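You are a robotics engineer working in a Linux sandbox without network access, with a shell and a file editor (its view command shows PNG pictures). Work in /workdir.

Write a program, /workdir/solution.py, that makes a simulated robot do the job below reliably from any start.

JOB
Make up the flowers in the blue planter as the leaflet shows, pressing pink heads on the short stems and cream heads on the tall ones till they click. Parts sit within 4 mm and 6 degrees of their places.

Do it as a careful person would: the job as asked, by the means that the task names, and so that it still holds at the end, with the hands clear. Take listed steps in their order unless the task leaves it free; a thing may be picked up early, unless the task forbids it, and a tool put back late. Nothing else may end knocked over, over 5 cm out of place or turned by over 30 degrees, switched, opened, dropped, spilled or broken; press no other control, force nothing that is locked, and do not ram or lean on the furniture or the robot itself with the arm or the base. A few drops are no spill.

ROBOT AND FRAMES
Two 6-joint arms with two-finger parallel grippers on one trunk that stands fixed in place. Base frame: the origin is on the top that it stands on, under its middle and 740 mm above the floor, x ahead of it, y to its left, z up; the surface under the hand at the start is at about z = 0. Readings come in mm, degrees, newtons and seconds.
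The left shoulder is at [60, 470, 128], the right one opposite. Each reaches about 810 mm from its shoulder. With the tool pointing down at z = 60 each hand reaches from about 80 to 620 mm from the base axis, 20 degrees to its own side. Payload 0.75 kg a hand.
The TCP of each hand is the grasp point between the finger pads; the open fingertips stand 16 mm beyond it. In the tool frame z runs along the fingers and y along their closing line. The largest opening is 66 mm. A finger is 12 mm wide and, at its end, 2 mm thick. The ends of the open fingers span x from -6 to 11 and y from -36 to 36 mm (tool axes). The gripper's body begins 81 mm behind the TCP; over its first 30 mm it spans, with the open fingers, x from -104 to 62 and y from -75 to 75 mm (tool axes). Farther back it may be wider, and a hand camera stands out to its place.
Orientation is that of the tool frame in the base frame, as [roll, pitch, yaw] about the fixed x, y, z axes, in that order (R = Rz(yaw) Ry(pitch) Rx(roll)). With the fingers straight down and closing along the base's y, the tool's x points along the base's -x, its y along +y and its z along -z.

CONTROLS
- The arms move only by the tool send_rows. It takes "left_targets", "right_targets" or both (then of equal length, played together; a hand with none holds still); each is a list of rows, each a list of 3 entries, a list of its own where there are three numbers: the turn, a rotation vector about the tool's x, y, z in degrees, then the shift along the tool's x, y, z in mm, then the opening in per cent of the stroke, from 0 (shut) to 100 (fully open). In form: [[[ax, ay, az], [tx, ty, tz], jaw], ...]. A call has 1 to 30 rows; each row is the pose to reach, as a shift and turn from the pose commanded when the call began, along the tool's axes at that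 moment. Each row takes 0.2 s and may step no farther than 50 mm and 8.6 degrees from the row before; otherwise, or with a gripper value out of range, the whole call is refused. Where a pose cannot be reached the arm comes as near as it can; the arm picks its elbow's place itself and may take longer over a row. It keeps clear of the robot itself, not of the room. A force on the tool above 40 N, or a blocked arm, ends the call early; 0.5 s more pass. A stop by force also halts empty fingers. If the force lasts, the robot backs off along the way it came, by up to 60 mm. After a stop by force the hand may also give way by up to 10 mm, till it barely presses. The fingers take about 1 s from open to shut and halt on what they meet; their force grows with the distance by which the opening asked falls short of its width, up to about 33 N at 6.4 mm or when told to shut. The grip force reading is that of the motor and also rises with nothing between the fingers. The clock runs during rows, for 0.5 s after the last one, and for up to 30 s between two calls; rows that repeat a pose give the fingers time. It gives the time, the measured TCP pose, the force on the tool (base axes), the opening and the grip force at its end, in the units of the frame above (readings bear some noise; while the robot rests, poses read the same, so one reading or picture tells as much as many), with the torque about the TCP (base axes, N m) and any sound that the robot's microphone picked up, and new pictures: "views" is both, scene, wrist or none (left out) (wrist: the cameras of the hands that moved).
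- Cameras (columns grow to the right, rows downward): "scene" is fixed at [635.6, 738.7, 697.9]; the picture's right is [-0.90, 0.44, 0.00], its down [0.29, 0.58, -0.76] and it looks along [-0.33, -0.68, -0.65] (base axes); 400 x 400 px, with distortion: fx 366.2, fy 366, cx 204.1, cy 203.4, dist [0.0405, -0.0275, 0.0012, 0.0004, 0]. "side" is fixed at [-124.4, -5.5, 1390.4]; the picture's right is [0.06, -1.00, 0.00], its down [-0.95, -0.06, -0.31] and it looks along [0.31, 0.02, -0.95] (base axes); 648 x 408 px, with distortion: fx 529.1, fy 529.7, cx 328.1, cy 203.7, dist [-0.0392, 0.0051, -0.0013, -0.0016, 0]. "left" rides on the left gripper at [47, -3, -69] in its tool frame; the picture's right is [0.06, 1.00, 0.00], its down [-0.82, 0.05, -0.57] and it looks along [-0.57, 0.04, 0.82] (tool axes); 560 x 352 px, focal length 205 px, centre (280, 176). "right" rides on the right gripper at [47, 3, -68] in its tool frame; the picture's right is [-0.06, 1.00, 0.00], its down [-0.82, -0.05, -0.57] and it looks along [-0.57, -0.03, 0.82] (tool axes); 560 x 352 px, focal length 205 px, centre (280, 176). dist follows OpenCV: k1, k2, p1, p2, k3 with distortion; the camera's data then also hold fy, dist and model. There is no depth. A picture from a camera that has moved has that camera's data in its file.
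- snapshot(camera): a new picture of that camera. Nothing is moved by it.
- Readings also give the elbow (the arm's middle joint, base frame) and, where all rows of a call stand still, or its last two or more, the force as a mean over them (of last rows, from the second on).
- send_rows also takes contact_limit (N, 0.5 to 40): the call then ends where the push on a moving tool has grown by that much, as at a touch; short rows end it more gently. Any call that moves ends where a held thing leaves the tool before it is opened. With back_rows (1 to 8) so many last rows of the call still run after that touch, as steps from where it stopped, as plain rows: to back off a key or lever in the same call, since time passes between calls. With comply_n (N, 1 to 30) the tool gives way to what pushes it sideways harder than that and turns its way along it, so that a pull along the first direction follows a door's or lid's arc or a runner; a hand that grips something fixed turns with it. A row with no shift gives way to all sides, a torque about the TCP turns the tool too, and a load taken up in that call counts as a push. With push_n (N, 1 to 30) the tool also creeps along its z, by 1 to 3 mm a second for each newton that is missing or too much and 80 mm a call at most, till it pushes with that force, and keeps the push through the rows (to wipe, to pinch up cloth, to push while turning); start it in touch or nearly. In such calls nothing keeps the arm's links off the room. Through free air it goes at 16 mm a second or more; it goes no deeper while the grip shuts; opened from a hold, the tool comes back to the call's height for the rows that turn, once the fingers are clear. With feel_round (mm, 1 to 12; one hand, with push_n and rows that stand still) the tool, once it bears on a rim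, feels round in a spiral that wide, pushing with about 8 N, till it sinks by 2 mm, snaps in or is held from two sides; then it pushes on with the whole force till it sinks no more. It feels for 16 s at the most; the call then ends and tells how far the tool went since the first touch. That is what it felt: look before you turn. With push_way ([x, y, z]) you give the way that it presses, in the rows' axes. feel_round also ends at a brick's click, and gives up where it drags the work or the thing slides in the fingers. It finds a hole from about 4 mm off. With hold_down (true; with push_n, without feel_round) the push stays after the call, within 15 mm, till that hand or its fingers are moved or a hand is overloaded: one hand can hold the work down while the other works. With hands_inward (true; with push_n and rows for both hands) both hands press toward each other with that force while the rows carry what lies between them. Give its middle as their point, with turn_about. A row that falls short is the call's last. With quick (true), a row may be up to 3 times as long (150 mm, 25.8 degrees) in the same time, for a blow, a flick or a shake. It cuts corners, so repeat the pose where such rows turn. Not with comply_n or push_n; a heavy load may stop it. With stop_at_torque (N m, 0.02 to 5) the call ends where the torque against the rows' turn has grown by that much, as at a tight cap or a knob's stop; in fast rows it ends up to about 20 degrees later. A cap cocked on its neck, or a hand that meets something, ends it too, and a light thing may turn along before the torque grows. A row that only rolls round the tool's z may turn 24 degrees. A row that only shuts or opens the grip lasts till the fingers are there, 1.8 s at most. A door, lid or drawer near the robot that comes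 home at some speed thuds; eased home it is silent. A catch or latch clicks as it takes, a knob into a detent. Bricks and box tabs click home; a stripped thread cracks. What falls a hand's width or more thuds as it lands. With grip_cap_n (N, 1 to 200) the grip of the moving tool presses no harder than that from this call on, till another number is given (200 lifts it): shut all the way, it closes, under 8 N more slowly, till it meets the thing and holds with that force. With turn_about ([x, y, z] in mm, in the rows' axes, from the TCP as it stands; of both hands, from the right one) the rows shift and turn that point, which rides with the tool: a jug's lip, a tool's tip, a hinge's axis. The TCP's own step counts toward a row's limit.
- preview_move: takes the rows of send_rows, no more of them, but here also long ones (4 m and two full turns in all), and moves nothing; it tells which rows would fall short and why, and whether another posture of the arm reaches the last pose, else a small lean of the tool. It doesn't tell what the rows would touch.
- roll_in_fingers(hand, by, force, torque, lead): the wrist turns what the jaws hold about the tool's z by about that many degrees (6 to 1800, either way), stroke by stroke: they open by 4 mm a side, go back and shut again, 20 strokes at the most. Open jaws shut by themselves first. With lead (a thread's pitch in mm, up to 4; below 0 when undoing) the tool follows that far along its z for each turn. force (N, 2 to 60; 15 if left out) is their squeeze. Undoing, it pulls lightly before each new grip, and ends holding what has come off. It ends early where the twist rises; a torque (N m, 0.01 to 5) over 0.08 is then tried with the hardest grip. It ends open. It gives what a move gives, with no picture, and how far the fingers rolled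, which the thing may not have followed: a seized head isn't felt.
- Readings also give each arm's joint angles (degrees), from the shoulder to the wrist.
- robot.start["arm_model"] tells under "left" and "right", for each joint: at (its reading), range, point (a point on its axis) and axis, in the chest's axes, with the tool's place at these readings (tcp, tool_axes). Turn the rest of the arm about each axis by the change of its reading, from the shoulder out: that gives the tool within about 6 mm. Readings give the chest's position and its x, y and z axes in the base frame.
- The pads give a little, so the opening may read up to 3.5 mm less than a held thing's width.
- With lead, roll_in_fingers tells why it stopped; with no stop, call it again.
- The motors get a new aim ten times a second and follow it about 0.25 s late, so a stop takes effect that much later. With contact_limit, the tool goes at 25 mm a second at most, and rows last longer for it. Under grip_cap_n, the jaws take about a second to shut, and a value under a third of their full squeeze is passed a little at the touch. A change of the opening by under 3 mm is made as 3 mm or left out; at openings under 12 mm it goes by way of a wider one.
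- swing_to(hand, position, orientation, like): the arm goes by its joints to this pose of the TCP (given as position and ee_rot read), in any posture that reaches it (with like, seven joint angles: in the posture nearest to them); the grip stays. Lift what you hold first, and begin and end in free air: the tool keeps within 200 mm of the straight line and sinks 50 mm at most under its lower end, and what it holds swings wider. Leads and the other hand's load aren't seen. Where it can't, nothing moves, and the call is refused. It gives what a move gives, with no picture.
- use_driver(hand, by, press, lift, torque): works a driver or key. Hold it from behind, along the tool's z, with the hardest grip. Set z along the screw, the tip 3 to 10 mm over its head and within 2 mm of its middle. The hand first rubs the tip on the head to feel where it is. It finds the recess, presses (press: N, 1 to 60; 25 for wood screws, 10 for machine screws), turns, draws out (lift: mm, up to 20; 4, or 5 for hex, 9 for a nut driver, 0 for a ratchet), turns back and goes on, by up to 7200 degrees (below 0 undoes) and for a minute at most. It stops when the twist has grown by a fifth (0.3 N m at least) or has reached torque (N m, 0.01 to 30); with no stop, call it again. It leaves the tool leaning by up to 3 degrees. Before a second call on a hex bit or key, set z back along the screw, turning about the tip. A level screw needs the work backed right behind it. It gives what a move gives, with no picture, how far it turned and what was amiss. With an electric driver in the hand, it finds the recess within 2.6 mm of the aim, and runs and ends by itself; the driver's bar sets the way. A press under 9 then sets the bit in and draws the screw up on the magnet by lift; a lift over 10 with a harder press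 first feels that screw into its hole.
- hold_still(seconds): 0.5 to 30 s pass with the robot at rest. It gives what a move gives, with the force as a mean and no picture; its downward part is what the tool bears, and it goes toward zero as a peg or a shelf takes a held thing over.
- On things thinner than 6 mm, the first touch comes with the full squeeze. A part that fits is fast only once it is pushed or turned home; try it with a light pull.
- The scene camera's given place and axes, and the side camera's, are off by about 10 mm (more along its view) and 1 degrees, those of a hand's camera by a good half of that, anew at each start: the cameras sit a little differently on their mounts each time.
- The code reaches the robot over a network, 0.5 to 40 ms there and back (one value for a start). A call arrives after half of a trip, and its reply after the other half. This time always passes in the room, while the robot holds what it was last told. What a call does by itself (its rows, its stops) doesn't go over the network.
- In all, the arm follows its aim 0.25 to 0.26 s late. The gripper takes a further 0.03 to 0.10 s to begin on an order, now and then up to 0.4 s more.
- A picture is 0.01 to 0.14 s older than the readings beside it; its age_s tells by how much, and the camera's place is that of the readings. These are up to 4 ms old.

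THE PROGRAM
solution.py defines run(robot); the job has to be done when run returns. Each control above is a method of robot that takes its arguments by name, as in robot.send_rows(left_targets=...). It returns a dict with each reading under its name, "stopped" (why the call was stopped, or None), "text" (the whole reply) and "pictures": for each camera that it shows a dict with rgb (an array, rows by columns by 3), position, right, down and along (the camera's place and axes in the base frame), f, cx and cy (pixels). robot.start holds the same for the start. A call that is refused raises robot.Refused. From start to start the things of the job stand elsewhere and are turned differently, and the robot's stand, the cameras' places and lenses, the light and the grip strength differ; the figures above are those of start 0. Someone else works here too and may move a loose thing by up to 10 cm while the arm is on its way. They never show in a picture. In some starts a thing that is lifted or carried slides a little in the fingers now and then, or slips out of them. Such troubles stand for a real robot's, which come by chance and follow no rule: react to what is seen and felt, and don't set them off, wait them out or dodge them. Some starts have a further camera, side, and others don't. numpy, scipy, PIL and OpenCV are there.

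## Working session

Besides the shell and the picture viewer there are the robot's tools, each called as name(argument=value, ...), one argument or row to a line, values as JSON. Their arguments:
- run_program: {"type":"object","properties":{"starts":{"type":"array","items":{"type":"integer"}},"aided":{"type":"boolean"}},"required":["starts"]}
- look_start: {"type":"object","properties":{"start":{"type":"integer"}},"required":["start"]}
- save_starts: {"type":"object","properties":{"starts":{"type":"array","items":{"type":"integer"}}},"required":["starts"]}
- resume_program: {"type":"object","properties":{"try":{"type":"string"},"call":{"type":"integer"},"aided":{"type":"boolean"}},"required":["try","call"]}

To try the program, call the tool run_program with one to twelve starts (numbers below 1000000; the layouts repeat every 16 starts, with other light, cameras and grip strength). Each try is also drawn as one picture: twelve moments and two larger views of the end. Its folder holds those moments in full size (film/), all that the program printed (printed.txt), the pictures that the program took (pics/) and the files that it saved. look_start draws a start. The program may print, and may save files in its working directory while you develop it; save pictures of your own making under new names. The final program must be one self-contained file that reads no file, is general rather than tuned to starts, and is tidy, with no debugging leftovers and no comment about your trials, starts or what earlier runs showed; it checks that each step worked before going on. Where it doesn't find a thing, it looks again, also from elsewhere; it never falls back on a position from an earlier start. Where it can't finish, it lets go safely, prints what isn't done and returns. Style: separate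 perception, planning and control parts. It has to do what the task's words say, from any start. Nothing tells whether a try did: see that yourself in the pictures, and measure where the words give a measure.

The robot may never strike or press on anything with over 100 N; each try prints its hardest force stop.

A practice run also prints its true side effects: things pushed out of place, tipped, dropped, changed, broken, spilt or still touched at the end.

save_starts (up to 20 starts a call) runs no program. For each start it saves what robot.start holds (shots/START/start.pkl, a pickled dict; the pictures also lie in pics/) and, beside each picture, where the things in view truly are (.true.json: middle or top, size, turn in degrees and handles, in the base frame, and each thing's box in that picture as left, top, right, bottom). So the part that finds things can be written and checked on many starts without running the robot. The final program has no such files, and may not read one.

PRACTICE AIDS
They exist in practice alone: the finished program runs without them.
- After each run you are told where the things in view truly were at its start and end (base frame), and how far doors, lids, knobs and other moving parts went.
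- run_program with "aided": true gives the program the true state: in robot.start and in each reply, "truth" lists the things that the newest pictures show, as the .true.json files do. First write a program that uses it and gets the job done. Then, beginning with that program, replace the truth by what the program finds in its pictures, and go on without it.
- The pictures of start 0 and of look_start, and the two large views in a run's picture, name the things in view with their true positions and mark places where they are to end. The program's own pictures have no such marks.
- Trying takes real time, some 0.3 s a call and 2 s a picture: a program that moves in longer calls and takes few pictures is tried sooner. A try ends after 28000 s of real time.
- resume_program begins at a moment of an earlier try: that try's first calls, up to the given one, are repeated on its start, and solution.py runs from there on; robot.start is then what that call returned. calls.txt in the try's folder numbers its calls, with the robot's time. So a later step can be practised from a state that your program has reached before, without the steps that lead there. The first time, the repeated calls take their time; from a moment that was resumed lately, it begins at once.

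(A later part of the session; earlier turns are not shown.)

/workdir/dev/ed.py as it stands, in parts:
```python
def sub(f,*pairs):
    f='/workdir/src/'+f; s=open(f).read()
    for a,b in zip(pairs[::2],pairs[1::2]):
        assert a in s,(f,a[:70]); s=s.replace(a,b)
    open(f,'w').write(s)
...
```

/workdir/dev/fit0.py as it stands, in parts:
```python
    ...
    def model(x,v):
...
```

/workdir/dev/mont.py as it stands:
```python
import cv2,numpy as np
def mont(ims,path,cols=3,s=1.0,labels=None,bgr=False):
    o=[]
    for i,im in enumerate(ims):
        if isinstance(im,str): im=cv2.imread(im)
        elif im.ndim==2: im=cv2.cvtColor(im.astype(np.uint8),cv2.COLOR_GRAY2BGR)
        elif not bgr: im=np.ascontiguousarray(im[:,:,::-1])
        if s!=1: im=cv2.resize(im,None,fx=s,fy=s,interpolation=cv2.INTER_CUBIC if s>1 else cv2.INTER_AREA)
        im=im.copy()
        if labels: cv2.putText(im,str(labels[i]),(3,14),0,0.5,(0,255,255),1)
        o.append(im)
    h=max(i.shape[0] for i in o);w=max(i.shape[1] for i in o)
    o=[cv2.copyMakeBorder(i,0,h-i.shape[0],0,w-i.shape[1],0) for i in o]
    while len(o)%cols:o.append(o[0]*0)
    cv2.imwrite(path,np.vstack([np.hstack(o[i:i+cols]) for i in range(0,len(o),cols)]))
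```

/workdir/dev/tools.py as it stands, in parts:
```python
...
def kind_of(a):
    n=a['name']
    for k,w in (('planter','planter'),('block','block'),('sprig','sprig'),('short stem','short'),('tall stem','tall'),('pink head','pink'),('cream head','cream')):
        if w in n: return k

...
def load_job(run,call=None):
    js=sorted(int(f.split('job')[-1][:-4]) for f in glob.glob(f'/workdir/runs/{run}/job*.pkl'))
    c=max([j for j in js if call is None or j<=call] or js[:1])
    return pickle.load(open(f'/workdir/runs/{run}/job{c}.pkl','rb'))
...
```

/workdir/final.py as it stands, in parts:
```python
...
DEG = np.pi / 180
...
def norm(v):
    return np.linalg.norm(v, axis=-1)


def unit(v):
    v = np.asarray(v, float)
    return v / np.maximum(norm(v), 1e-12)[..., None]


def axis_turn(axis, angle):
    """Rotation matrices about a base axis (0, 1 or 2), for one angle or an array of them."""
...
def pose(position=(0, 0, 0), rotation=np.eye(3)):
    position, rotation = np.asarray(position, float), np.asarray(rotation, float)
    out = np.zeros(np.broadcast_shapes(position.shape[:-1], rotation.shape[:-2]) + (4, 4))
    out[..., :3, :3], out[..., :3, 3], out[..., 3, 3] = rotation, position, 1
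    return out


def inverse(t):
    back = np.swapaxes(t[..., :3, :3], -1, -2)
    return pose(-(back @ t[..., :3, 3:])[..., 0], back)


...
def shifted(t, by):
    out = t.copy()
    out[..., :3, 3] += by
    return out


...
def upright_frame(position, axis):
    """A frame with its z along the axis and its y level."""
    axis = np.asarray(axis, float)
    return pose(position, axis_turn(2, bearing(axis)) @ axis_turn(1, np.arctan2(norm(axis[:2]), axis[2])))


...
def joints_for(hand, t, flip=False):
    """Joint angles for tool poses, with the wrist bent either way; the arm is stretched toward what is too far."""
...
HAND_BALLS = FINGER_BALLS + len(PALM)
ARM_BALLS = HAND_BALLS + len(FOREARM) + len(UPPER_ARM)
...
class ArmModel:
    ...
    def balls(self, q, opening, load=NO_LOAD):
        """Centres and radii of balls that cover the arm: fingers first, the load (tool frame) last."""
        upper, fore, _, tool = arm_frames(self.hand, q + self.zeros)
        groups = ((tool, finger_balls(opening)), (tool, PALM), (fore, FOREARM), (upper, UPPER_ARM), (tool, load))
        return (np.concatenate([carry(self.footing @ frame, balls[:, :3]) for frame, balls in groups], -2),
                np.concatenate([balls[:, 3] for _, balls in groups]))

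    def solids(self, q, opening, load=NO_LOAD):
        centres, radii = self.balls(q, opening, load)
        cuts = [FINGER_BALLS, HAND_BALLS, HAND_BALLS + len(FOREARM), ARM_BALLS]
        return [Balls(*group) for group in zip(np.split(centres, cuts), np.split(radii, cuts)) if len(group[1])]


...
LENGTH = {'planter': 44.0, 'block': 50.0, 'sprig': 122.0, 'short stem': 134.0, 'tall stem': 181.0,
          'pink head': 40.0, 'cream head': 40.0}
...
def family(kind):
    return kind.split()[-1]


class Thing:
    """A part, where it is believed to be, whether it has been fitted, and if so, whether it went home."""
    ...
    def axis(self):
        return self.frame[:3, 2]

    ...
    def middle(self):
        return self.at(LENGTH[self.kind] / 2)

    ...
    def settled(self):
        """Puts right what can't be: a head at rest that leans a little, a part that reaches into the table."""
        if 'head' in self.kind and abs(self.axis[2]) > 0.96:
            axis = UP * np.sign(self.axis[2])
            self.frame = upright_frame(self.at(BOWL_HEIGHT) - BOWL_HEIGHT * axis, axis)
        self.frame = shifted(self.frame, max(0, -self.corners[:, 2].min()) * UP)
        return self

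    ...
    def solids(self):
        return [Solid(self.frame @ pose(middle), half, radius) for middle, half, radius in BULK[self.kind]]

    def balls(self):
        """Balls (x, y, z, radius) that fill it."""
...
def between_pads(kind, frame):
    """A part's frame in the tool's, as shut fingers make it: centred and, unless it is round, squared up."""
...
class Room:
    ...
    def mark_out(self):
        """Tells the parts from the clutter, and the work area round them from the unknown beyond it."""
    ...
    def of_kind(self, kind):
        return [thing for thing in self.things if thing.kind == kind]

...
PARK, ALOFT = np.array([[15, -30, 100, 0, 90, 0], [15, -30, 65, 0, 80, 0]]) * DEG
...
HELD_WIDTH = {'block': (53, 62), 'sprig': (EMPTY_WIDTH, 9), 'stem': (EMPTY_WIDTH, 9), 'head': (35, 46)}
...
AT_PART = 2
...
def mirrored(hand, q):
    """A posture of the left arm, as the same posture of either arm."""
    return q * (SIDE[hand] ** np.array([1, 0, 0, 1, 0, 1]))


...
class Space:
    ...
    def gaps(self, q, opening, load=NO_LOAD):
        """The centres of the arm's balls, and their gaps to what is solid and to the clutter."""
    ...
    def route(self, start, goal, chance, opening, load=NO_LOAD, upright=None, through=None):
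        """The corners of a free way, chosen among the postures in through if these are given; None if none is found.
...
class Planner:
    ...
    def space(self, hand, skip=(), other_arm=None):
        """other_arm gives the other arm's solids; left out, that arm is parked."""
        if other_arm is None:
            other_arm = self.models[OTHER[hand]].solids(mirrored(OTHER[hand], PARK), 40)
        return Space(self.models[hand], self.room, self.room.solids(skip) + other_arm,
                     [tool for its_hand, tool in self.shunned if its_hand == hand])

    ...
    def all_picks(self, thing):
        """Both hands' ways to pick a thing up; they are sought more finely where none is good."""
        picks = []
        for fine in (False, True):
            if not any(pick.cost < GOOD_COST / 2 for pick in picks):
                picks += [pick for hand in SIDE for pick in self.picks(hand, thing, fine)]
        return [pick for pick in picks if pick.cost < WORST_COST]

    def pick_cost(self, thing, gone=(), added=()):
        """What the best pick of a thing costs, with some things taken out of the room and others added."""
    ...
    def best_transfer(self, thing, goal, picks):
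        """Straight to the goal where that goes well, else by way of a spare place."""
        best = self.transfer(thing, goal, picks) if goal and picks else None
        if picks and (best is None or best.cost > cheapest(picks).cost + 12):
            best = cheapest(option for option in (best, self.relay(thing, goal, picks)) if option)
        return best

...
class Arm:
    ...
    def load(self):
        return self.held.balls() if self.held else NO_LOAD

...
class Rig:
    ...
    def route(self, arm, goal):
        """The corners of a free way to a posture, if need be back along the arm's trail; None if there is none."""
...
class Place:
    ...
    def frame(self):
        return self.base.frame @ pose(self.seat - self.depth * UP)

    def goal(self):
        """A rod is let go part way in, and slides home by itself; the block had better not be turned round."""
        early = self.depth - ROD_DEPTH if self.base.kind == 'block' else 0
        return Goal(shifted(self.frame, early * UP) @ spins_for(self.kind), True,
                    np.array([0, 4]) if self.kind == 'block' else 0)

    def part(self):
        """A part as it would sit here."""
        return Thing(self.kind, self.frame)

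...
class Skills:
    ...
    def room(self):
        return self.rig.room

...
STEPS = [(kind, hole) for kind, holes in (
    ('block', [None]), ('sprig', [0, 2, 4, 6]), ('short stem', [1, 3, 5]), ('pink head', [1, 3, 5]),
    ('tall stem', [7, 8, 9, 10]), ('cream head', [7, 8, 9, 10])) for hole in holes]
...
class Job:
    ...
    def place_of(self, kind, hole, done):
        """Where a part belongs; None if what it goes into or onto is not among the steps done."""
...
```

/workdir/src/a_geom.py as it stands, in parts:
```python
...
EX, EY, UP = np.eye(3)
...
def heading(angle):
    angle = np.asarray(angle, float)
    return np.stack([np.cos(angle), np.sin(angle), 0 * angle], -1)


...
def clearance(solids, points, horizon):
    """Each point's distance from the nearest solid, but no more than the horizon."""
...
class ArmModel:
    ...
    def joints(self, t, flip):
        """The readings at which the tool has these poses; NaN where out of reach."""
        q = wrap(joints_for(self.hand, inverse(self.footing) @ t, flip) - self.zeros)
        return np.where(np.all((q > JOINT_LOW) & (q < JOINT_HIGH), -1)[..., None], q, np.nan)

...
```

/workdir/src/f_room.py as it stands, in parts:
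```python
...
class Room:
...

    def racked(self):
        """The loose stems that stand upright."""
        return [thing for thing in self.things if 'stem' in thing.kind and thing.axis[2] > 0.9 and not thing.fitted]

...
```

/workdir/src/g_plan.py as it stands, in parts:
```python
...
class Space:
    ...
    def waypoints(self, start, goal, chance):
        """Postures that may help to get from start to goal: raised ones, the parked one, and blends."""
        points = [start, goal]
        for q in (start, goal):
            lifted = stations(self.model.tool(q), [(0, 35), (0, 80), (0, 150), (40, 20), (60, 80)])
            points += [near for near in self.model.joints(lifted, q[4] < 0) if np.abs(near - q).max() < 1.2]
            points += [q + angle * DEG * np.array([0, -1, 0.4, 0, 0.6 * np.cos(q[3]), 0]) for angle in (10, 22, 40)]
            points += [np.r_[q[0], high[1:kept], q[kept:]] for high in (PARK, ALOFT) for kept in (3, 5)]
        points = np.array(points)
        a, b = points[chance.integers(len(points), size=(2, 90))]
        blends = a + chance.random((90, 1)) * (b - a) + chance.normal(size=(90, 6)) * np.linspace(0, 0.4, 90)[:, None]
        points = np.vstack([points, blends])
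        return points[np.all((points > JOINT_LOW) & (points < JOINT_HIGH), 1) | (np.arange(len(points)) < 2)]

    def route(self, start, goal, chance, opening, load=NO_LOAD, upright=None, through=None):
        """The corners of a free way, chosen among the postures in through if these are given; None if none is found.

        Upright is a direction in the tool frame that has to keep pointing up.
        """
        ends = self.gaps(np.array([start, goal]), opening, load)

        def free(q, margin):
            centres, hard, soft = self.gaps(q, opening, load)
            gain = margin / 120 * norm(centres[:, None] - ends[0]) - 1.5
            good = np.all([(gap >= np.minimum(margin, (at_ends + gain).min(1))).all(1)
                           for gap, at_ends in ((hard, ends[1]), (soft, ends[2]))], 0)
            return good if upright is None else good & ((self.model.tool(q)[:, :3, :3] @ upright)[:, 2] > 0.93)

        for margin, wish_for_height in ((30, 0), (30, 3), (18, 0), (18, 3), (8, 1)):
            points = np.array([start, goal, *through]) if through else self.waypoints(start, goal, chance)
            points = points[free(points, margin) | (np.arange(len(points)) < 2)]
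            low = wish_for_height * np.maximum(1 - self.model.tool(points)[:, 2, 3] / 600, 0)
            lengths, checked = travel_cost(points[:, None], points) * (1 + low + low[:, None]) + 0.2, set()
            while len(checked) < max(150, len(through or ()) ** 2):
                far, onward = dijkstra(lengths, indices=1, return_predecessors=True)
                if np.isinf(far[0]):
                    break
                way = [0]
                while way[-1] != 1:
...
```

```bash
cd /workdir/dev && cat > t81.py <<'E'
from tools import *
job=load_job('054_start7777',286); rig=job.rig; P=rig.planner; room=rig.room; m=P.models['right']
c=json.load(open('/workdir/runs/053_start7777/pics/338_right.json'))
cam=pose(c['position'],np.c_[c['right'],c['down'],c['along']])
c0=json.load(open('/workdir/start0/pics/000_right.json')); print(c0)
mount=pose([47,3,-68],np.c_[[-0.06,1,0],[-0.82,-0.05,-0.57],[-0.57,-0.03,0.82]])
tool=cam@np.linalg.inv(mount); U,_,Vt=np.linalg.svd(tool[:3,:3]); tool[:3,:3]=U@Vt
q=joints_for('right',tool,False); q2=joints_for('right',tool,True); print(tool,q/DEG,q2/DEG)
s=[t for t in room.of_kind('sprig') if not t.fitted][0]; print(s.frame,s.axis)
for qq in (q,q2):
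  if np.isfinite(qq).all(): print(m.tool(qq))
for p in sorted(P.all_picks(s),key=lambda p:p.cost)[:14]: print(round(p.cost,1),p.postures[2]/DEG,m.tool(p.postures[2])[:3,2])
print([ (x.frame[:3,3].round(),x.frame[:3,2].round(2)) for x in room.sheets])
E
OMP_NUM_THREADS=1 python t81.py; sed -n 238,296p ../runs/054_start7777/out.txt | grep -v creep
```

```text
{'position': [315.0, -299.4, 323.3], 'right': [0.0578, 0.9983, -0.0052], 'down': [0.8209, -0.0446, 0.5693], 'along': [0.5681, -0.0372, -0.822], 'f': 204.7, 'cx': 280.0, 'cy': 176.0, 'age_s': 0.043}
[[  -0.85    0.43    0.3   673.24]
 [   0.48    0.41    0.78 -191.62]
 [   0.21    0.8    -0.56   29.1 ]
 [   0.      0.      0.      1.  ]] [12.52 57.18 52.28 61.86 51.94 15.68] [  12.52   57.18   52.28 -118.14  -51.94 -164.32]
[[  -0.29   -0.43   -0.86  774.21]
 [   0.13   -0.9     0.41 -234.87]
 [  -0.95    0.01    0.32    2.53]
 [   0.      0.      0.      1.  ]] [-0.86  0.41  0.32]
[[  -0.88    0.38    0.27  669.01]
 [   0.43    0.45    0.78 -193.03]
 [   0.18    0.81   -0.56   24.64]
 [   0.      0.      0.      1.  ]]
[[  -0.87    0.38    0.33  681.31]
 [   0.48    0.44    0.76 -197.64]
 [   0.14    0.81   -0.56   24.91]
 [   0.      0.      0.      1.  ]]
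6.1 [14.06 59.13 44.56 40.94 37.97 40.29] [ 0.52  0.55 -0.66]
6.4 [  14.57   58.12   46.53   41.36   36.92 -140.1 ] [ 0.52  0.55 -0.66]
6.5 [14.3  60.76 42.09 40.14 38.46 41.41] [ 0.52  0.55 -0.66]
6.7 [13.7  60.82 41.57 40.19 39.19 41.16] [ 0.52  0.55 -0.66]
6.9 [  14.21   59.71   43.74   40.65   38.06 -139.29] [ 0.52  0.55 -0.66]
7.9 [13.24 63.35 37.02 39.08 41.05 42.54] [ 0.52  0.55 -0.66]
8.0 [  13.74   62.05   39.57   39.61   39.77 -138.05] [ 0.52  0.55 -0.66]
8.0 [  10.92   62.46   42.63   59.71   44.58 -153.54] [ 0.45  0.71 -0.54]
10.8 [10.48 63.97 39.8  58.76 45.62 27.7 ] [ 0.45  0.71 -0.54]
13.5 [  10.59   64.33   39.22   58.57   45.65 -151.98] [ 0.45  0.71 -0.54]
14.5 [13.95 62.57 38.84 39.33 39.79 42.38] [ 0.52  0.55 -0.66]
14.7 [  14.45   61.37   41.19   39.83   38.59 -138.14] [ 0.52  0.55 -0.66]
15.5 [  11.28   64.     40.15   58.87   44.76 -152.19] [ 0.45  0.71 -0.54]
22.0 [10.16 66.04 35.99 57.53 46.82 29.44] [ 0.45  0.71 -0.54]
[(array([636.,  57., 130.]), array([-0.86,  0.02,  0.5 ])), (array([822.,  53., 130.]), array([ 0.86, -0.02,  0.5 ]))]
286 PICK sprig [ 722. -210.   22.] right 6.4 7.1  
286 move left [[-111 15 121 70 85 -136] [-105 8 120 73 83 -127] [15 -30 100 0 90 0]]
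287    off [-0.26  0.01 -0.14  0.19  0.33 -0.25]
287 move right [[39 14 78 70 60 40] [8 32 67 50 33 -151] [11 43 66 47 36 -149]]
289    off [-0.1  0.2 -1.1  0.   0.9  0. ]
290 confirm sprig 0.92 112 [ 2.5  3.1 -1.3] [1.7 0.7 0. ]
293 confirm sprig 0.92 149 [-0.1  1.1 -1.4] [1.1 1.5 0. ]
295 confirm sprig 0.92 85 [-1.   0.5 -1.9] [1.3 0.9 0. ]
302 closed 0 23.7 [52.6 -0.  31.2] [-0.91  0.   -0.41]
304 SETBACK the fingers did not shut on the sprig
304 move right [[12 35 42 32 34 -144] [-15 -30 100 0 90 0]]
306    off [-0.8   0.62 -0.39  0.53  0.17 -0.66]
307 move right [[9 15 76 33 54 133] [9 25 72 33 49 133]]
308    off [-0.01 -0.19 -0.32  0.57  0.68 -0.08]
308 viewpoint right [-97. -94. 238.]
309 move right [[10 26 63 24 57 123] [28 24 62 4 60 97]]
310    off [-0.29  0.29 -0.71  0.77  0.34 -0.47]
310 viewpoint right [-195.   52.  262.]
311 move right [[18 32 40 16 72 136] [18 42 36 16 66 136]]
312    off [-0.1  0.8 -2.1  0.4  1.1  0. ]
312 viewpoint right [-69.   1. 265.]
313 move right [[10 39 46 13 62 -116]]
315    off [-0.1  0.9 -1.5  0.4  0.9  0.1]
315 viewpoint right [ -43. -167.  206.]
316 move right [[-5 -7 74 5 90 -44] [-15 -30 100 0 90 0]]
317    off [-0.51  0.75 -0.3   0.47  0.26 -0.77]
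318 move left [[-33 37 43 -40 41 -138]]
319    off [ 0.24 -0.42  0.55 -0.37  0.3   0.37]
319 viewpoint left [-161.  281.  357.]
320 move left [[-24 34 55 -42 50 120]]
322    off [-0.1  -0.24  0.27  0.02  0.11  0.02]
322 viewpoint left [-111.  409.  226.]
323 move left [[15 -30 100 0 90 0]]
324    off [-0.06 -0.2  -0.14  0.09  0.34  0.04]
324 found [[sprig [ 733. -211.   21.] [-0.83  0.47  0.3 ]]]
324 PICK sprig [ 733. -211.   21.] right 9.7 10.7  
324 move right [[11 21 82 66 32 17] [11 43 73 66 26 17]]
325    off [ 0.23 -0.28  0.15  0.66  0.17  0.14]
326 confirm sprig 1 60 [ 3.7  3.  -0.3] [-1.   1.6  0. ]
329 confirm sprig 1 65 [1.4 1.2 0.1] [-1.1 -0.6  0. ]
331 confirm sprig 0.93 64 [ 1.3  0.3 -0. ] [ 0.04 -0.46  0.  ]
340 closed 3.9 33.6 [-42.4  -0.   30.7] [ 0.91  0.   -0.42]
341 HOLD sprig right 1.2  
341 move right [[12 6 81 -27 19 41] [89 8 117 -96 33 -60]]
344    off [-0.34 -0.26  0.21  0.3  -0.81 -0.51]
```

```bash
cd /workdir/dev && cat > t82.py <<'E'
from tools import *
R=np.random.default_rng(3); cases=[]
for trial in range(8):
    job=load_job('054_start7777',286); rig=job.rig; P=rig.planner; room=rig.room; m=P.models['right']
    s=[t for t in room.of_kind('sprig') if not t.fitted][0]
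    ax=unit(np.array([-.83,.47,.3])+R.normal(size=3)*[.05,.1,0]); s.frame=upright_frame(np.array([731,-206,21])+R.normal(size=3)*[4,4,0]-ax*LENGTH['sprig']/2,ax); s.settled(); room.mark_out()
    s.frame=shifted(s.frame,R.normal(size=3)*[3,3,0]+[3,3,0]); res=[]
    for p in sorted(P.all_picks(s),key=lambda p:p.cost)[:6]:
        grasp=m.tool(p.postures[AT_PART]); held=Thing(s.kind,between_pads(s.kind,inverse(grasp)@s.frame)); sp=P.space('right',[s]); q=p.postures[-1]+np.array([0,.5,-1,0,.5,0])*DEG*R.random()
        ok=[sp.route(q,mirrored('right',PARK),R,4,held.balls()) is not None for _ in range(3)]
        c,hard,soft=sp.gaps(q[None],4,held.balls()); res.append(f"{p.cost:.0f}:{sum(ok)}(hand {hard[0,:HAND_BALLS].min():.0f} arm {hard[0,HAND_BALLS:ARM_BALLS].min():.0f} load {hard[0,ARM_BALLS:].min():.0f})")
        if sum(ok)<3: cases.append((sp,q,held))
    print(s.middle.round(),*res,flush=True)
pickle.dump(cases,open('/workdir/v/stuck.pkl','wb'))
E
OMP_NUM_THREADS=1 python t82.py
```

```text
[ 726. -206.   25.] 6:3(hand 34 arm 22 load 37) 6:3(hand 33 arm 16 load 37) 6:3(hand 34 arm 21 load 37) 7:3(hand 34 arm 31 load 37) 8:3(hand 34 arm 20 load 37) 8:3(hand 15 arm 17 load 34)
[ 729. -198.   21.] 8:3(hand 20 arm 18 load 34) 12:3(hand 34 arm 23 load 34) 15:3(hand 22 arm 21 load 34) 17:3(hand 34 arm 24 load 34) 18:3(hand 17 arm 16 load 34) 18:3(hand 30 arm 8 load 34)
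[ 736. -211.   21.] 7:3(hand 34 arm 24 load 34) 7:3(hand 17 arm 22 load 34) 8:3(hand 16 arm 22 load 34) 9:3(hand 34 arm 19 load 34) 10:3(hand 34 arm 24 load 34) 15:3(hand 11 arm 17 load 34)
[ 734. -201.   23.] 7:3(hand 22 arm 21 load 34) 7:3(hand 34 arm 23 load 34) 9:3(hand 20 arm 21 load 34) 15:3(hand 34 arm 19 load 34) 17:3(hand 34 arm 24 load 34) 21:3(hand 33 arm 8 load 34)
[ 736. -200.   21.] 7:3(hand 31 arm 16 load 34) 9:3(hand 34 arm 16 load 34) 11:3(hand 30 arm 11 load 34) 18:3(hand 10 arm 14 load 34) 19:3(hand 8 arm 14 load 34) 21:3(hand 34 arm 17 load 34)
[ 734. -192.   22.] 12:3(hand 27 arm 10 load 34) 14:3(hand 34 arm 10 load 34) 17:3(hand 23 arm 11 load 37) 23:3(hand 22 arm 5 load 34) 23:3(hand 14 arm 15 load 37) 24:3(hand 27 arm 5 load 37)
[ 739. -197.   24.] 7:3(hand 31 arm 15 load 29) 10:3(hand 30 arm 10 load 34) 10:3(hand 34 arm 15 load 29) 21:3(hand 8 arm 13 load 29) 25:3(hand 10 arm 13 load 29) 25:3(hand 7 arm 13 load 29)
[ 743. -212.   21.] 7:3(hand 34 arm 20 load 29) 10:3(hand 13 arm 20 load 29) 11:3(hand 10 arm 19 load 29) 17:3(hand 34 arm 24 load 29) 18:3(hand 7 arm 16 load 29) 20:3(hand 34 arm 18 load 29)
```

```bash
cd /workdir/dev && cat > t82.py <<'E'
from tools import *
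R=np.random.default_rng(3); cases=[]
for trial in range(8):
    job=load_job('054_start7777',286); rig=job.rig; P=rig.planner; room=rig.room; m=P.models['right']
    s=[t for t in room.of_kind('sprig') if not t.fitted][0]
    ax=unit(np.array([-.85,.44,.3])+R.normal(size=3)*[.05,.1,0]); s.frame=upright_frame(np.array([660,-176,21])+R.normal(size=3)*[8,6,0]-ax*LENGTH['sprig']/2,ax); s.settled(); room.mark_out()
    res=[]
    for p in sorted(P.all_picks(s),key=lambda p:p.cost)[:4]:
        grasp=m.tool(p.postures[AT_PART]); held=Thing(s.kind,between_pads(s.kind,inverse(grasp)@s.frame)); sp=P.space('right',[s]); q=p.postures[-1]+np.array([0,.5,-1,0,.5,0])*DEG*R.random()
        ok=[sp.route(q,mirrored('right',PARK),R,4,held.balls()) is not None for _ in range(3)]
        c,hard,soft=sp.gaps(q[None],4,held.balls()); res.append(f"{p.cost:.0f}:{sum(ok)}(hand {hard[0,:HAND_BALLS].min():.0f} arm {hard[0,HAND_BALLS:ARM_BALLS].min():.0f} load {hard[0,ARM_BALLS:].min():.0f})")
        if sum(ok)<3: cases.append((sp,q,held))
    print(s.middle.round(),*res,flush=True)
pickle.dump(cases,open('/workdir/v/stuck.pkl','wb'))
E
OMP_NUM_THREADS=1 python t82.py
```

```text
[ 655. -179.   25.] 6:0(hand 8 arm 22 load -19) 7:0(hand 14 arm 16 load -19) 13:1(hand 16 arm 17 load -19) 16:2(hand 14 arm 14 load -19)
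[ 668. -174.   21.] 7:3(hand 19 arm 22 load -1) 8:0(hand 18 arm 17 load -1) 11:0(hand 14 arm 19 load -1) 11:0(hand 18 arm 17 load -0)
[ 658. -183.   21.] 6:0(hand 8 arm 24 load -13) 8:1(hand 4 arm 25 load -13) 10:0(hand 8 arm 19 load -13) 16:1(hand 19 arm 32 load -14)
[ 670. -177.   21.] 6:0(hand 8 arm 23 load -1) 7:0(hand 8 arm 19 load -1) 8:2(hand 20 arm 30 load -1) 8:0(hand 4 arm 26 load -0)
[ 661. -178.   21.] 10:1(hand 19 arm 15 load -11) 11:0(hand 4 arm 21 load -11) 12:0(hand 14 arm 20 load -11) 16:1(hand 13 arm 22 load -11)
[ 673. -180.   21.] 6:0(hand 8 arm 20 load 2) 6:0(hand 8 arm 24 load 2) 6:0(hand 4 arm 26 load 2) 8:0(hand 20 arm 31 load 2)
[ 663. -187.   21.] 6:0(hand 8 arm 32 load -8) 7:2(hand 11 arm 27 load -8) 7:1(hand 14 arm 31 load -8) 8:0(hand 20 arm 30 load -8)
[ 655. -181.   21.] 7:1(hand 8 arm 23 load -17) 8:1(hand 4 arm 24 load -16) 13:0(hand 8 arm 19 load -17) 16:1(hand 16 arm 31 load -17)
```

```bash
cd /workdir/dev && cat ed.py && cat > e90.py <<'E'
from ed import *
sub('g_plan.py',
'''        """Postures that may help to get from start to goal: raised ones, the parked one, and blends."""
''','''        """Postures that may help to get from start to goal: raised ones, the parked one, and blends."""
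''',
'''    def route(self, start, goal, chance''','''    def side_steps(self, q):
        """Postures with the tool shifted to all sides and a little up, to get out from under something."""
        shifts = np.vstack([far * heading(np.arange(12) * 30 * DEG) + up * UP for far, up in ((45, 14), (100, 45))])
        return [near for near in self.model.joints(pose(shifts) @ self.model.tool(q), q[4] < 0)
                if np.abs(near - q).max() < 0.8]

    def route(self, start, goal, chance''',
'''        for margin, wish_for_height in ((30, 0), (30, 3), (18, 0), (18, 3), (8, 1)):
            points = np.array([start, goal, *through]) if through else self.waypoints(start, goal, chance)
''','''        for margin, wish_for_height, sidle in ((30, 0, 0), (30, 3, 0), (18, 0, 0), (18, 3, 1), (8, 1, 0), (8, 1, 1)):
            points = np.array([start, goal, *through]) if through else self.waypoints(start, goal, chance)
            if sidle:
                points = np.array([*points, *self.side_steps(start), *self.side_steps(goal)])
''')
sub('f_room.py','''    def racked(self):
''','''    def headroom(self, part, wanted):
        """How much of a wanted height a part can be lifted straight up before it meets a sheet that leans over it."""
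        heights, balls = np.linspace(wanted / 4, wanted, 10), part.balls()
        gaps = (clearance(self.sheets, balls[:, :3] + heights[:, None, None] * UP, 50) - balls[:, 3]).min(1)
        return heights[np.minimum.accumulate(gaps) > 6].max(initial=heights[0])

    def racked(self):
''')
E
python e90.py && grep -n "def joints" -A22 ../src/c_*.py | head -70; grep -n "def clearance" -A18 ../src/a_geom.py; grep -n "^def pose" -A10 ../src/a_geom.py
```

```text
def sub(f,*pairs):
    f='/workdir/src/'+f; s=open(f).read()
    for a,b in zip(pairs[::2],pairs[1::2]):
        assert a in s,(f,a[:70]); s=s.replace(a,b)
    open(f,'w').write(s)
def cut(f,a,b,new=''):
    f='/workdir/src/'+f; s=open(f).read(); i=s.index(a); j=s.index(b,i) if b else len(s)
    open(f,'w').write(s[:i]+new+s[j:])
164:def clearance(solids, points, horizon):
165-    """Each point's distance from the nearest solid, but no more than the horizon."""
166-    flat = points.reshape(-1, 3)
167-    gaps, columns = np.full(len(flat), float(horizon)), np.ascontiguousarray(flat.T)
168-    for solid in solids:
169-        near = np.flatnonzero((columns[2] < solid.high[2] + horizon) & (columns[1] < solid.high[1] + horizon)
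170-                              & (columns[1] > solid.low[1] - horizon))
171-        near = near[(columns[0, near] > solid.low[0] - horizon) & (columns[0, near] < solid.high[0] + horizon)]
172-        if len(near):
173-            gaps[near] = np.minimum(gaps[near], solid.distance(flat[near]))
174-    return gaps.reshape(points.shape[:-1])
175-
176-
177-def in_sight(eye, points, screens, margin=0.5):
178-    """Whether the lines from the points to the eye pass all the screens by a margin."""
179-    toward = eye - points
180-    along = np.minimum(3 + margin + 170 * np.linspace(0, 1.3, 50) ** 1.5, norm(toward)[..., None] - 15)
181-    lines = points[..., None, :] + along[..., None] * unit(toward)[..., None, :]
182-    return clearance(screens, lines, margin).min(-1) >= margin
68:def pose(position=(0, 0, 0), rotation=np.eye(3)):
69-    position, rotation = np.asarray(position, float), np.asarray(rotation, float)
70-    out = np.zeros(np.broadcast_shapes(position.shape[:-1], rotation.shape[:-2]) + (4, 4))
71-    out[..., :3, :3], out[..., :3, 3], out[..., 3, 3] = rotation, position, 1
72-    return out
73-
74-
75-def inverse(t):
76-    back = np.swapaxes(t[..., :3, :3], -1, -2)
77-    return pose(-(back @ t[..., :3, 3:])[..., 0], back)
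78-
--
94:def pose_gap(a, b):
95-    return norm(a[:3, 3] - b[:3, 3]), norm(turn_vector(a[:3, :3].T @ b[:3, :3]))
96-
97-
98:def pose_line(a, b, step, turn_step=6 * DEG):
99-    """Poses along the straight way from a (left out) to b."""
100-    far, angle = pose_gap(a, b)
101-    count = max(1, int(np.ceil(max(far / step, angle / turn_step))))
102-    share = np.arange(1, count + 1)[:, None] / count
103-    spin = turn_vector(a[:3, :3].T @ b[:3, :3])
104-    return pose(a[:3, 3] + share * (b[:3, 3] - a[:3, 3]), a[:3, :3] @ turn(share * spin))
105-
106-
107-def heading(angle):
108-    angle = np.asarray(angle, float)
```

```bash
cd /workdir/dev && cat > t83.py <<'E'
"""parts moved by up to 10 cm: is there a pick, a way in and a way out?"""
from tools import *
import copy
RUNS='035_start32 054_start7777 035_start34 050_start90003 049_start90004 043_start70005 039_start5014 035_start39 035_start40 050_start90009 032_start26 039_start5019 041_start5020 041_start5021 043_start80014 043_start5023'.split()
half=int(sys.argv[1]); N=int(sys.argv[2]); R=np.random.default_rng(half+int(sys.argv[3]))
for run in RUNS[half::2]:
    job=load_job(run,80); rig=job.rig; P=rig.planner; room=rig.room; P.shunned=[]; base=list(room.things); t0=time.time()
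    if not hasattr(room,'unknown'): print(run,'old'); continue
    planned={}
    for st in STEPS: planned[st]=job.place_of(*st,planned).part()
    order=['block','sprig','short stem','pink head','tall stem','cream head']; covered=room.covered.copy(); n=0; tight=0
    movable=[t for t in base if t.kind!='planter' and t not in room.racked()]
    for trial in range(4000):
        if n>=N: break
        t=movable[R.integers(len(movable))]; k=order.index(t.kind)
        others=[o for o in base if o is not t and (o.kind=='planter' or order.index(o.kind)>=k)]+[p for (kk,_),p in planned.items() if order.index(kk)<k]
        fr=t.frame.copy(); mid=t.middle
        if 'head' in t.kind and t.axis[2]>.9: fr=pose(fr[:3,3]*[1,1,0],fr[:3,:3]) if False else fr
        fr=pose(mid+R.uniform(40,100)*heading(R.uniform(0,7)),axis_turn(2,R.normal()*.3))@pose(-mid)@fr
        new=Thing(t.kind,fr)
        if fr[2,3]>8 or mid[2]>32: continue
        room.things=others; room.covered=covered.copy(); b=new.balls()
        sol=[s for s in room.solids() if s is not room.unknown]
        gap=(clearance(sol,b[:,:3],60)-b[:,3]).min()
        if gap<0 or (clearance([room.clutter],b[:,:3],60)-b[:,3]).min()<-5 or gap>25 or new.middle[0]>750 or new.middle[0]<30: continue
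        clutter,unknown=room.clutter,room.unknown; rack=room.rack
        room.things=others+[new]; room.mark_out(); n+=1
        picks=sorted(P.all_picks(new),key=lambda p:p.cost); msg=''
        if not picks:
            near=sorted((o for o in others if o in base and o.kind!='planter'),key=lambda o:norm(o.middle-new.middle))
            msg='NO PICK '+str([(c,near[c-1].kind,round(P.pick_cost(new,near[:c]))) for c in (1,2,4,8) if c<=len(near)])
        else:
            p=picks[0]; m=P.models[p.hand]; grasp=m.tool(p.postures[AT_PART]); held=Thing(t.kind,between_pads(t.kind,inverse(grasp)@new.frame))
            h=room.headroom(new,60); q=m.joints(shifted(grasp,h*UP),p.postures[2][4]<0); sp=P.space(p.hand,[new]); park=mirrored(p.hand,PARK)
            ok=[sp.route(q,park,R,HELD_WIDTH[family(t.kind)][0]+3,held.balls(),held.axis if t.kind=='block' else None) is not None for _ in range(2)]
            ok2=[P.space(p.hand).route(park,p.postures[0],R,66) is not None for _ in range(2)]
            if sum(ok)<2 or sum(ok2)<2 or h<60 or p.cost>20: msg=f'cost {p.cost:.0f} lift {h:.0f} out {sum(ok)} in {sum(ok2)}'
        if msg: print(run,t.kind,new.middle.round(),new.axis.round(1),'gap',round(gap),msg,flush=True)
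        room.clutter,room.unknown,room.rack=clutter,unknown,rack
    print(run,n,'cases',round(time.time()-t0),'s',flush=True)
E
export OMP_NUM_THREADS=1; (timeout 560 python t83.py 0 14 0 > ../v/t83a.txt 2>&1 &  timeout 560 python t83.py 1 14 0 > ../v/t83b.txt 2>&1; wait); cat ../v/t83a.txt ../v/t83b.txt
```

```text
035_start32 block [445. 110.  26.] [-0. -0.  1.] gap 19 cost 0 lift 60 out 0 in 2
035_start32 14 cases 11 s
035_start34 block [311.   1.  26.] [0. 0. 1.] gap 16 cost 0 lift 60 out 0 in 2
035_start34 pink head [591. 258.  20.] [0. 0. 1.] gap 21 cost 23 lift 30 out 0 in 2
035_start34 pink head [579. 263.  20.] [0. 0. 1.] gap 13 cost 17 lift 15 out 2 in 2
035_start34 14 cases 28 s
049_start90004 block [468. 288.  26.] [-0. -0.  1.] gap 10 cost 0 lift 60 out 0 in 2
049_start90004 block [463. 264.  26.] [-0. -0.  1.] gap 25 cost 0 lift 60 out 0 in 2
049_start90004 block [518. 198.  26.] [-0. -0.  1.] gap 5 cost 1 lift 60 out 0 in 2
049_start90004 block [518. 198.  26.] [-0. -0.  1.] gap 2 cost 1 lift 60 out 0 in 2
049_start90004 14 cases 34 s
039_start5014 block [348. 127.  25.] [ 0. -0.  1.] gap 4 cost 0 lift 60 out 0 in 2
039_start5014 14 cases 11 s
035_start40 14 cases 9 s
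032_start26 block [388. -30.  26.] [-0. -0.  1.] gap 5 cost 1 lift 60 out 0 in 2
032_start26 block [463. -21.  26.] [-0.  0.  1.] gap 10 cost 1 lift 60 out 0 in 2
032_start26 14 cases 18 s
041_start5020 14 cases 9 s
043_start80014 block [434. 146.  26.] [-0. -0.  1.] gap 14 cost 0 lift 60 out 0 in 2
043_start80014 14 cases 11 s
054_start7777 block [394.  54.  26.] [-0. -0.  1.] gap 1 cost 0 lift 60 out 0 in 2
054_start7777 block [380.  76.  26.] [-0.  0.  1.] gap 6 cost 0 lift 60 out 0 in 2
054_start7777 14 cases 20 s
050_start90003 14 cases 4 s
043_start70005 block [523.  77.  26.] [-0.  0.  1.] gap 4 cost 1 lift 60 out 0 in 2
043_start70005 cream head [638. 416.  21.] [0. 0. 1.] gap 17 NO PICK [(1, 'cream head', 40), (2, 'cream head', 40)]
043_start70005 14 cases 12 s
035_start39 cream head [613. 325.  20.] [0. 0. 1.] gap 12 cost 5 lift 15 out 2 in 2
035_start39 block [522.  88.  26.] [-0. -0.  1.] gap 8 cost 1 lift 60 out 0 in 2
035_start39 block [523.  69.  26.] [-0. -0.  1.] gap 4 cost 1 lift 60 out 0 in 2
035_start39 block [517.  30.  26.] [-0. -0.  1.] gap 7 cost 1 lift 60 out 0 in 2
035_start39 block [476. 107.  26.] [-0.  0.  1.] gap 18 cost 1 lift 60 out 0 in 2
035_start39 14 cases 28 s
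050_start90009 14 cases 9 s
039_start5019 block [372.  -7.  27.] [-0.  0.  1.] gap 9 cost 1 lift 60 out 0 in 2
039_start5019 14 cases 17 s
041_start5021 block [345.  43.  25.] [-0.  0.  1.] gap 10 cost 0 lift 60 out 0 in 2
041_start5021 block [455. 100.  25.] [-0.  0.  1.] gap 12 cost 1 lift 60 out 0 in 2
041_start5021 block [330.  82.  25.] [-0.  0.  1.] gap 20 cost 0 lift 60 out 0 in 2
041_start5021 block [334.  84.  25.] [-0.  0.  1.] gap 6 cost 0 lift 60 out 0 in 2
041_start5021 block [446.  88.  25.] [-0.  0.  1.] gap 13 cost 1 lift 60 out 0 in 2
041_start5021 cream head [599. 353.  21.] [0. 0. 1.] gap 7 cost 3 lift 15 out 2 in 2
041_start5021 block [465. 124.  25.] [-0.  0.  1.] gap 15 cost 1 lift 60 out 0 in 2
041_start5021 14 cases 43 s
043_start5023 block [393.  91.  26.] [-0. -0.  1.] gap 7 cost 0 lift 60 out 0 in 2
043_start5023 block [393.  56.  26.] [-0. -0.  1.] gap 10 cost 0 lift 60 out 0 in 2
043_start5023 block [296.  45.  26.] [-0. -0.  1.] gap 15 cost 0 lift 60 out 0 in 2
043_start5023 block [323.  34.  26.] [-0.  0.  1.] gap 1 cost 0 lift 60 out 0 in 2
043_start5023 block [404. 105.  26.] [-0.  0.  1.] gap 13 cost 1 lift 60 out 0 in 2
043_start5023 block [392.  97.  26.] [-0. -0.  1.] gap 7 cost 0 lift 60 out 0 in 2
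043_start5023 14 cases 45 s
```

```bash
cd /workdir/dev && python - <<'E'
s=open('t83.py').read()
s=s.replace("            ok=[sp.route(q,park,R","            if t.kind=='block':\n                tr=P.best_transfer(new,job.place_of('block',None,{}).goal(),picks); p=tr.pick; m=P.models[p.hand]; grasp=m.tool(p.postures[AT_PART]); held=Thing(t.kind,between_pads(t.kind,inverse(grasp)@new.frame)); q=p.postures[-1]; sp=P.space(p.hand,[new]); park=mirrored(p.hand,PARK)\n            ok=[sp.route(q,tr.place.postures[0] if t.kind=='block' else park,R")
s=s.replace("        if msg: print(","        if msg: CASES.append((run,copy.deepcopy(P),len(others),msg))\n        if msg: print(len(CASES)-1,end=' ')\n        if msg: print(")
s=s.replace("import copy","import copy; CASES=[]")
s=s.replace("        clutter,unknown=room.clutter","        if t.kind=='block' and R.random()<.85: continue\n        clutter,unknown=room.clutter")
s+="    pickle.dump(CASES,open(f'/workdir/v/cases{half}.pkl','wb'))\n"
open('t83.py','w').write(s)
E
export OMP_NUM_THREADS=1; (timeout 560 python t83.py 0 60 10 > ../v/t83a.txt 2>&1 &  timeout 560 python t83.py 1 60 10 > ../v/t83b.txt 2>&1; wait); cat ../v/t83a.txt ../v/t83b.txt
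```

```text
035_start32 60 cases 27 s
0 035_start34 pink head [584. 273.  20.] [0. 0. 1.] gap 21 cost 3 lift 40 out 2 in 2
1 035_start34 pink head [581. 258.  20.] [0. 0. 1.] gap 13 cost 33 lift 15 out 0 in 2
2 035_start34 pink head [581. 262.  20.] [0. 0. 1.] gap 14 cost 26 lift 15 out 2 in 2
035_start34 60 cases 42 s
3 049_start90004 cream head [226. 370.  20.] [0. 0. 1.] gap 3 cost 22 lift 60 out 2 in 2
049_start90004 60 cases 80 s
039_start5014 60 cases 17 s
035_start40 60 cases 36 s
032_start26 60 cases 21 s
041_start5020 60 cases 44 s
4 043_start80014 pink head [561. 366.  21.] [0.3 0.1 1. ] gap 3 cost 17 lift 15 out 2 in 2
043_start80014 60 cases 23 s
0 054_start7777 sprig [ 653. -179.   22.] [-0.9  0.2  0.3] gap 10 cost 9 lift 15 out 0 in 2
1 054_start7777 sprig [ 655. -220.   22.] [-0.6  0.7  0.3] gap 25 cost 5 lift 35 out 2 in 2
2 054_start7777 sprig [ 630. -212.   22.] [-0.9  0.3  0.3] gap 2 cost 5 lift 15 out 2 in 2
3 054_start7777 sprig [ 644. -190.   22.] [-0.9  0.3  0.3] gap 4 cost 7 lift 15 out 0 in 2
4 054_start7777 sprig [ 654. -201.   22.] [-0.9  0.2  0.3] gap 14 cost 5 lift 15 out 2 in 2
5 054_start7777 sprig [ 652. -192.   22.] [-0.7  0.7  0.3] gap 18 cost 5 lift 20 out 0 in 2
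054_start7777 60 cases 86 s
050_start90003 60 cases 21 s
6 043_start70005 cream head [623. 410.  21.] [0. 0. 1.] gap 4 NO PICK [(1, 'cream head', 40), (2, 'cream head', 40)]
7 043_start70005 cream head [645. 420.  21.] [0. 0. 1.] gap 24 cost 20 lift 35 out 1 in 2
8 043_start70005 cream head [636. 403.  21.] [0. 0. 1.] gap 15 NO PICK [(1, 'cream head', 40), (2, 'cream head', 40)]
9 043_start70005 cream head [624. 424.  21.] [0. 0. 1.] gap 8 cost 23 lift 15 out 2 in 2
043_start70005 60 cases 30 s
10 035_start39 cream head [603. 330.  20.] [0. 0. 1.] gap 10 cost 3 lift 20 out 2 in 2
11 035_start39 cream head [602. 322.  20.] [0. 0. 1.] gap 3 cost 6 lift 15 out 2 in 2
12 035_start39 cream head [626. 317.  20.] [0. 0. 1.] gap 17 cost 24 lift 20 out 2 in 2
13 035_start39 cream head [616. 322.  20.] [0. 0. 1.] gap 12 cost 6 lift 15 out 2 in 2
035_start39 60 cases 26 s
050_start90009 60 cases 30 s
14 039_start5019 cream head [624. 231.  21.] [0. 0. 1.] gap 11 cost 26 lift 15 out 2 in 2
15 039_start5019 cream head [592. 246.  21.] [0. 0. 1.] gap 6 cost 1 lift 15 out 2 in 2
16 039_start5019 pink head [585. 242.  21.] [0. 0. 1.] gap 2 cost 4 lift 15 out 2 in 2
17 039_start5019 pink head [607. 240.  21.] [0. 0. 1.] gap 4 cost 6 lift 15 out 2 in 2
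18 039_start5019 pink head [616. 232.  21.] [0. 0. 1.] gap 5 cost 38 lift 15 out 2 in 2
039_start5019 60 cases 43 s
041_start5021 60 cases 20 s
043_start5023 60 cases 19 s
```

```bash
cd /workdir/dev && cp ../bak/src_v5/g_plan.py ../src/g_plan.py && cat > e91.py <<'E'
from ed import *
sub('g_plan.py',
'''    def route(self, start, goal, chance''','''    def escape(self, q, chance, opening, load):
        """Small steps out of a tight spot, each the one of many that gains the most room."""
        steps = []
        for _ in range(16):
            tool = self.model.tool(q)
            tools = pose(tool[:3, 3] + 12 * unit(chance.normal(size=(90, 3))),
                         axis_turn(2, chance.uniform(-4, 4, 90) * DEG) @ tool[:3, :3])
            tried = np.array([q, *(near for near in self.model.joints(tools, q[4] < 0) if np.abs(near - q).max() < 0.3)])
            _, hard, soft = self.gaps(tried, opening, load)
            best = np.exp(-np.minimum(hard, np.maximum(soft, 0)) / 6).sum(1).argmin()
            if best == 0 or min(hard[0].min(), soft[0].min()) > 25:
                break
            q = tried[best]
            steps.append(q)
        return steps

    def route(self, start, goal, chance''')
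E
python e91.py && cat > t84.py <<'E'
from tools import *
R=np.random.default_rng(0); C=[]
for h in (0,1):
    for run,P,n,msg in pickle.load(open(f'/workdir/v/cases{h}.pkl','rb')):
        new=P.room.things[-1]; picks=sorted(P.all_picks(new),key=lambda p:p.cost)
        for p in picks[:2]:
            m=P.models[p.hand]; grasp=m.tool(p.postures[AT_PART]); held=Thing(new.kind,between_pads(new.kind,inverse(grasp)@new.frame))
            q=m.joints(shifted(grasp,P.room.headroom(new,60)*UP),p.postures[2][4]<0); C.append((P.space(p.hand,[new]),q,held,run))
C+=[(*c,'lifted') for c in pickle.load(open('/workdir/v/stuck.pkl','rb'))[::3]]
for sp,q,held,run in C:
    park=mirrored(sp.model.hand,PARK); o=HELD_WIDTH[family(held.kind)][0]+3; t0=time.time()
    if sp.route(q,park,R,o,held.balls()) is not None: continue
    res=[]
    for _ in range(2):
        st=sp.escape(q,R,o,held.balls()); g=sp.gaps(np.array([q,*st]),o,held.balls()); ok=bool(st) and sp.route(st[-1],park,R,o,held.balls()) is not None
        res.append(ok)
    print(run,held.kind,res,len(st),g[1].min(1).round().astype(int),(sp.model.tool(st[-1])-sp.model.tool(q))[:3,3].round() if st else '',round(time.time()-t0,1),flush=True)
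E
OMP_NUM_THREADS=1 python t84.py
```

```text
035_start34 pink head [True, True] 4 [ 1  8 14 21 27] [-11.  41.  12.] 2.3
035_start34 pink head [True, True] 5 [ 1  7 13 18 24 33] [-11.  50.  18.] 2.4
035_start34 pink head [True, True] 5 [-2  8 14 18 25 32] [-30.  39.  20.] 2.5
054_start7777 sprig [True, True] 6 [ 3  4  8 14 14 18 17] [ 10. -50.  16.] 5.5
054_start7777 sprig [True, True] 11 [ 1  7 11 15 16 15 17 18 22 23 24 26] [-33. -51.  69.] 4.0
054_start7777 sprig [True, True] 9 [-4  3  3 13 18 19 17 19 22 24] [-20. -60.  35.] 4.0
054_start7777 sprig [True, True] 6 [-4  1  8  9 15 19 20] [ -5. -55.  25.] 3.9
054_start7777 sprig [True, True] 5 [ 7 13 18 18 24 26] [ -4. -40.  22.] 4.0
054_start7777 sprig [True, True] 6 [ 8  8 14 18 22 23 24] [ 11. -51.  30.] 5.3
054_start7777 sprig [True, True] 9 [ 8 11 16 18 18 19 24 24 23 28] [ 10. -75.  25.] 3.2
043_start70005 cream head [True, True] 4 [ 1 11 18 24 28] [-9. 44. -8.] 3.6
043_start70005 cream head [True, True] 4 [ 1 10 18 24 34] [-14.  44.   4.] 2.2
039_start5019 cream head [True, True] 4 [-2  6 15 23 26] [-21.  40.   9.] 3.8
039_start5019 cream head [True, True] 4 [-2  8 13 18 26] [-21.  34.  12.] 2.6
lifted sprig [True, True] 6 [-19  -8   5   8  13  15  17] [ 14. -45. -25.] 5.6
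lifted sprig [True, True] 8 [-19  -6   4   9  10  14  19  19  18] [  4. -59. -27.] 5.5
lifted sprig [True, True] 6 [ 0 11 16 21 21 24 24] [ 10. -49. -20.] 5.7
lifted sprig [True, True] 8 [-13  -1   8  12  14  19  19  19  19] [ 12. -61. -18.] 4.0
lifted sprig [True, True] 5 [-1  8 11 16 24 26] [ 13. -45. -17.] 5.9
lifted sprig [True, True] 7 [-11   1  10  15  19  22  19  19] [  8. -60. -17.] 5.3
lifted sprig [True, True] 7 [-11  -1  10  15  19  24  24  26] [ 14. -60. -25.] 4.1
lifted sprig [True, True] 5 [ 2  8 15 18 23 22] [  5. -42. -22.] 5.8
lifted sprig [True, True] 9 [-17  -4   6   8  12  13  21  19  19  19] [ 13. -49. -28.] 5.5
lifted sprig [True, True] 10 [-17  -5   7  14  17  19  19  24  24  23  22] [ 14. -71. -18.] 4.0
```

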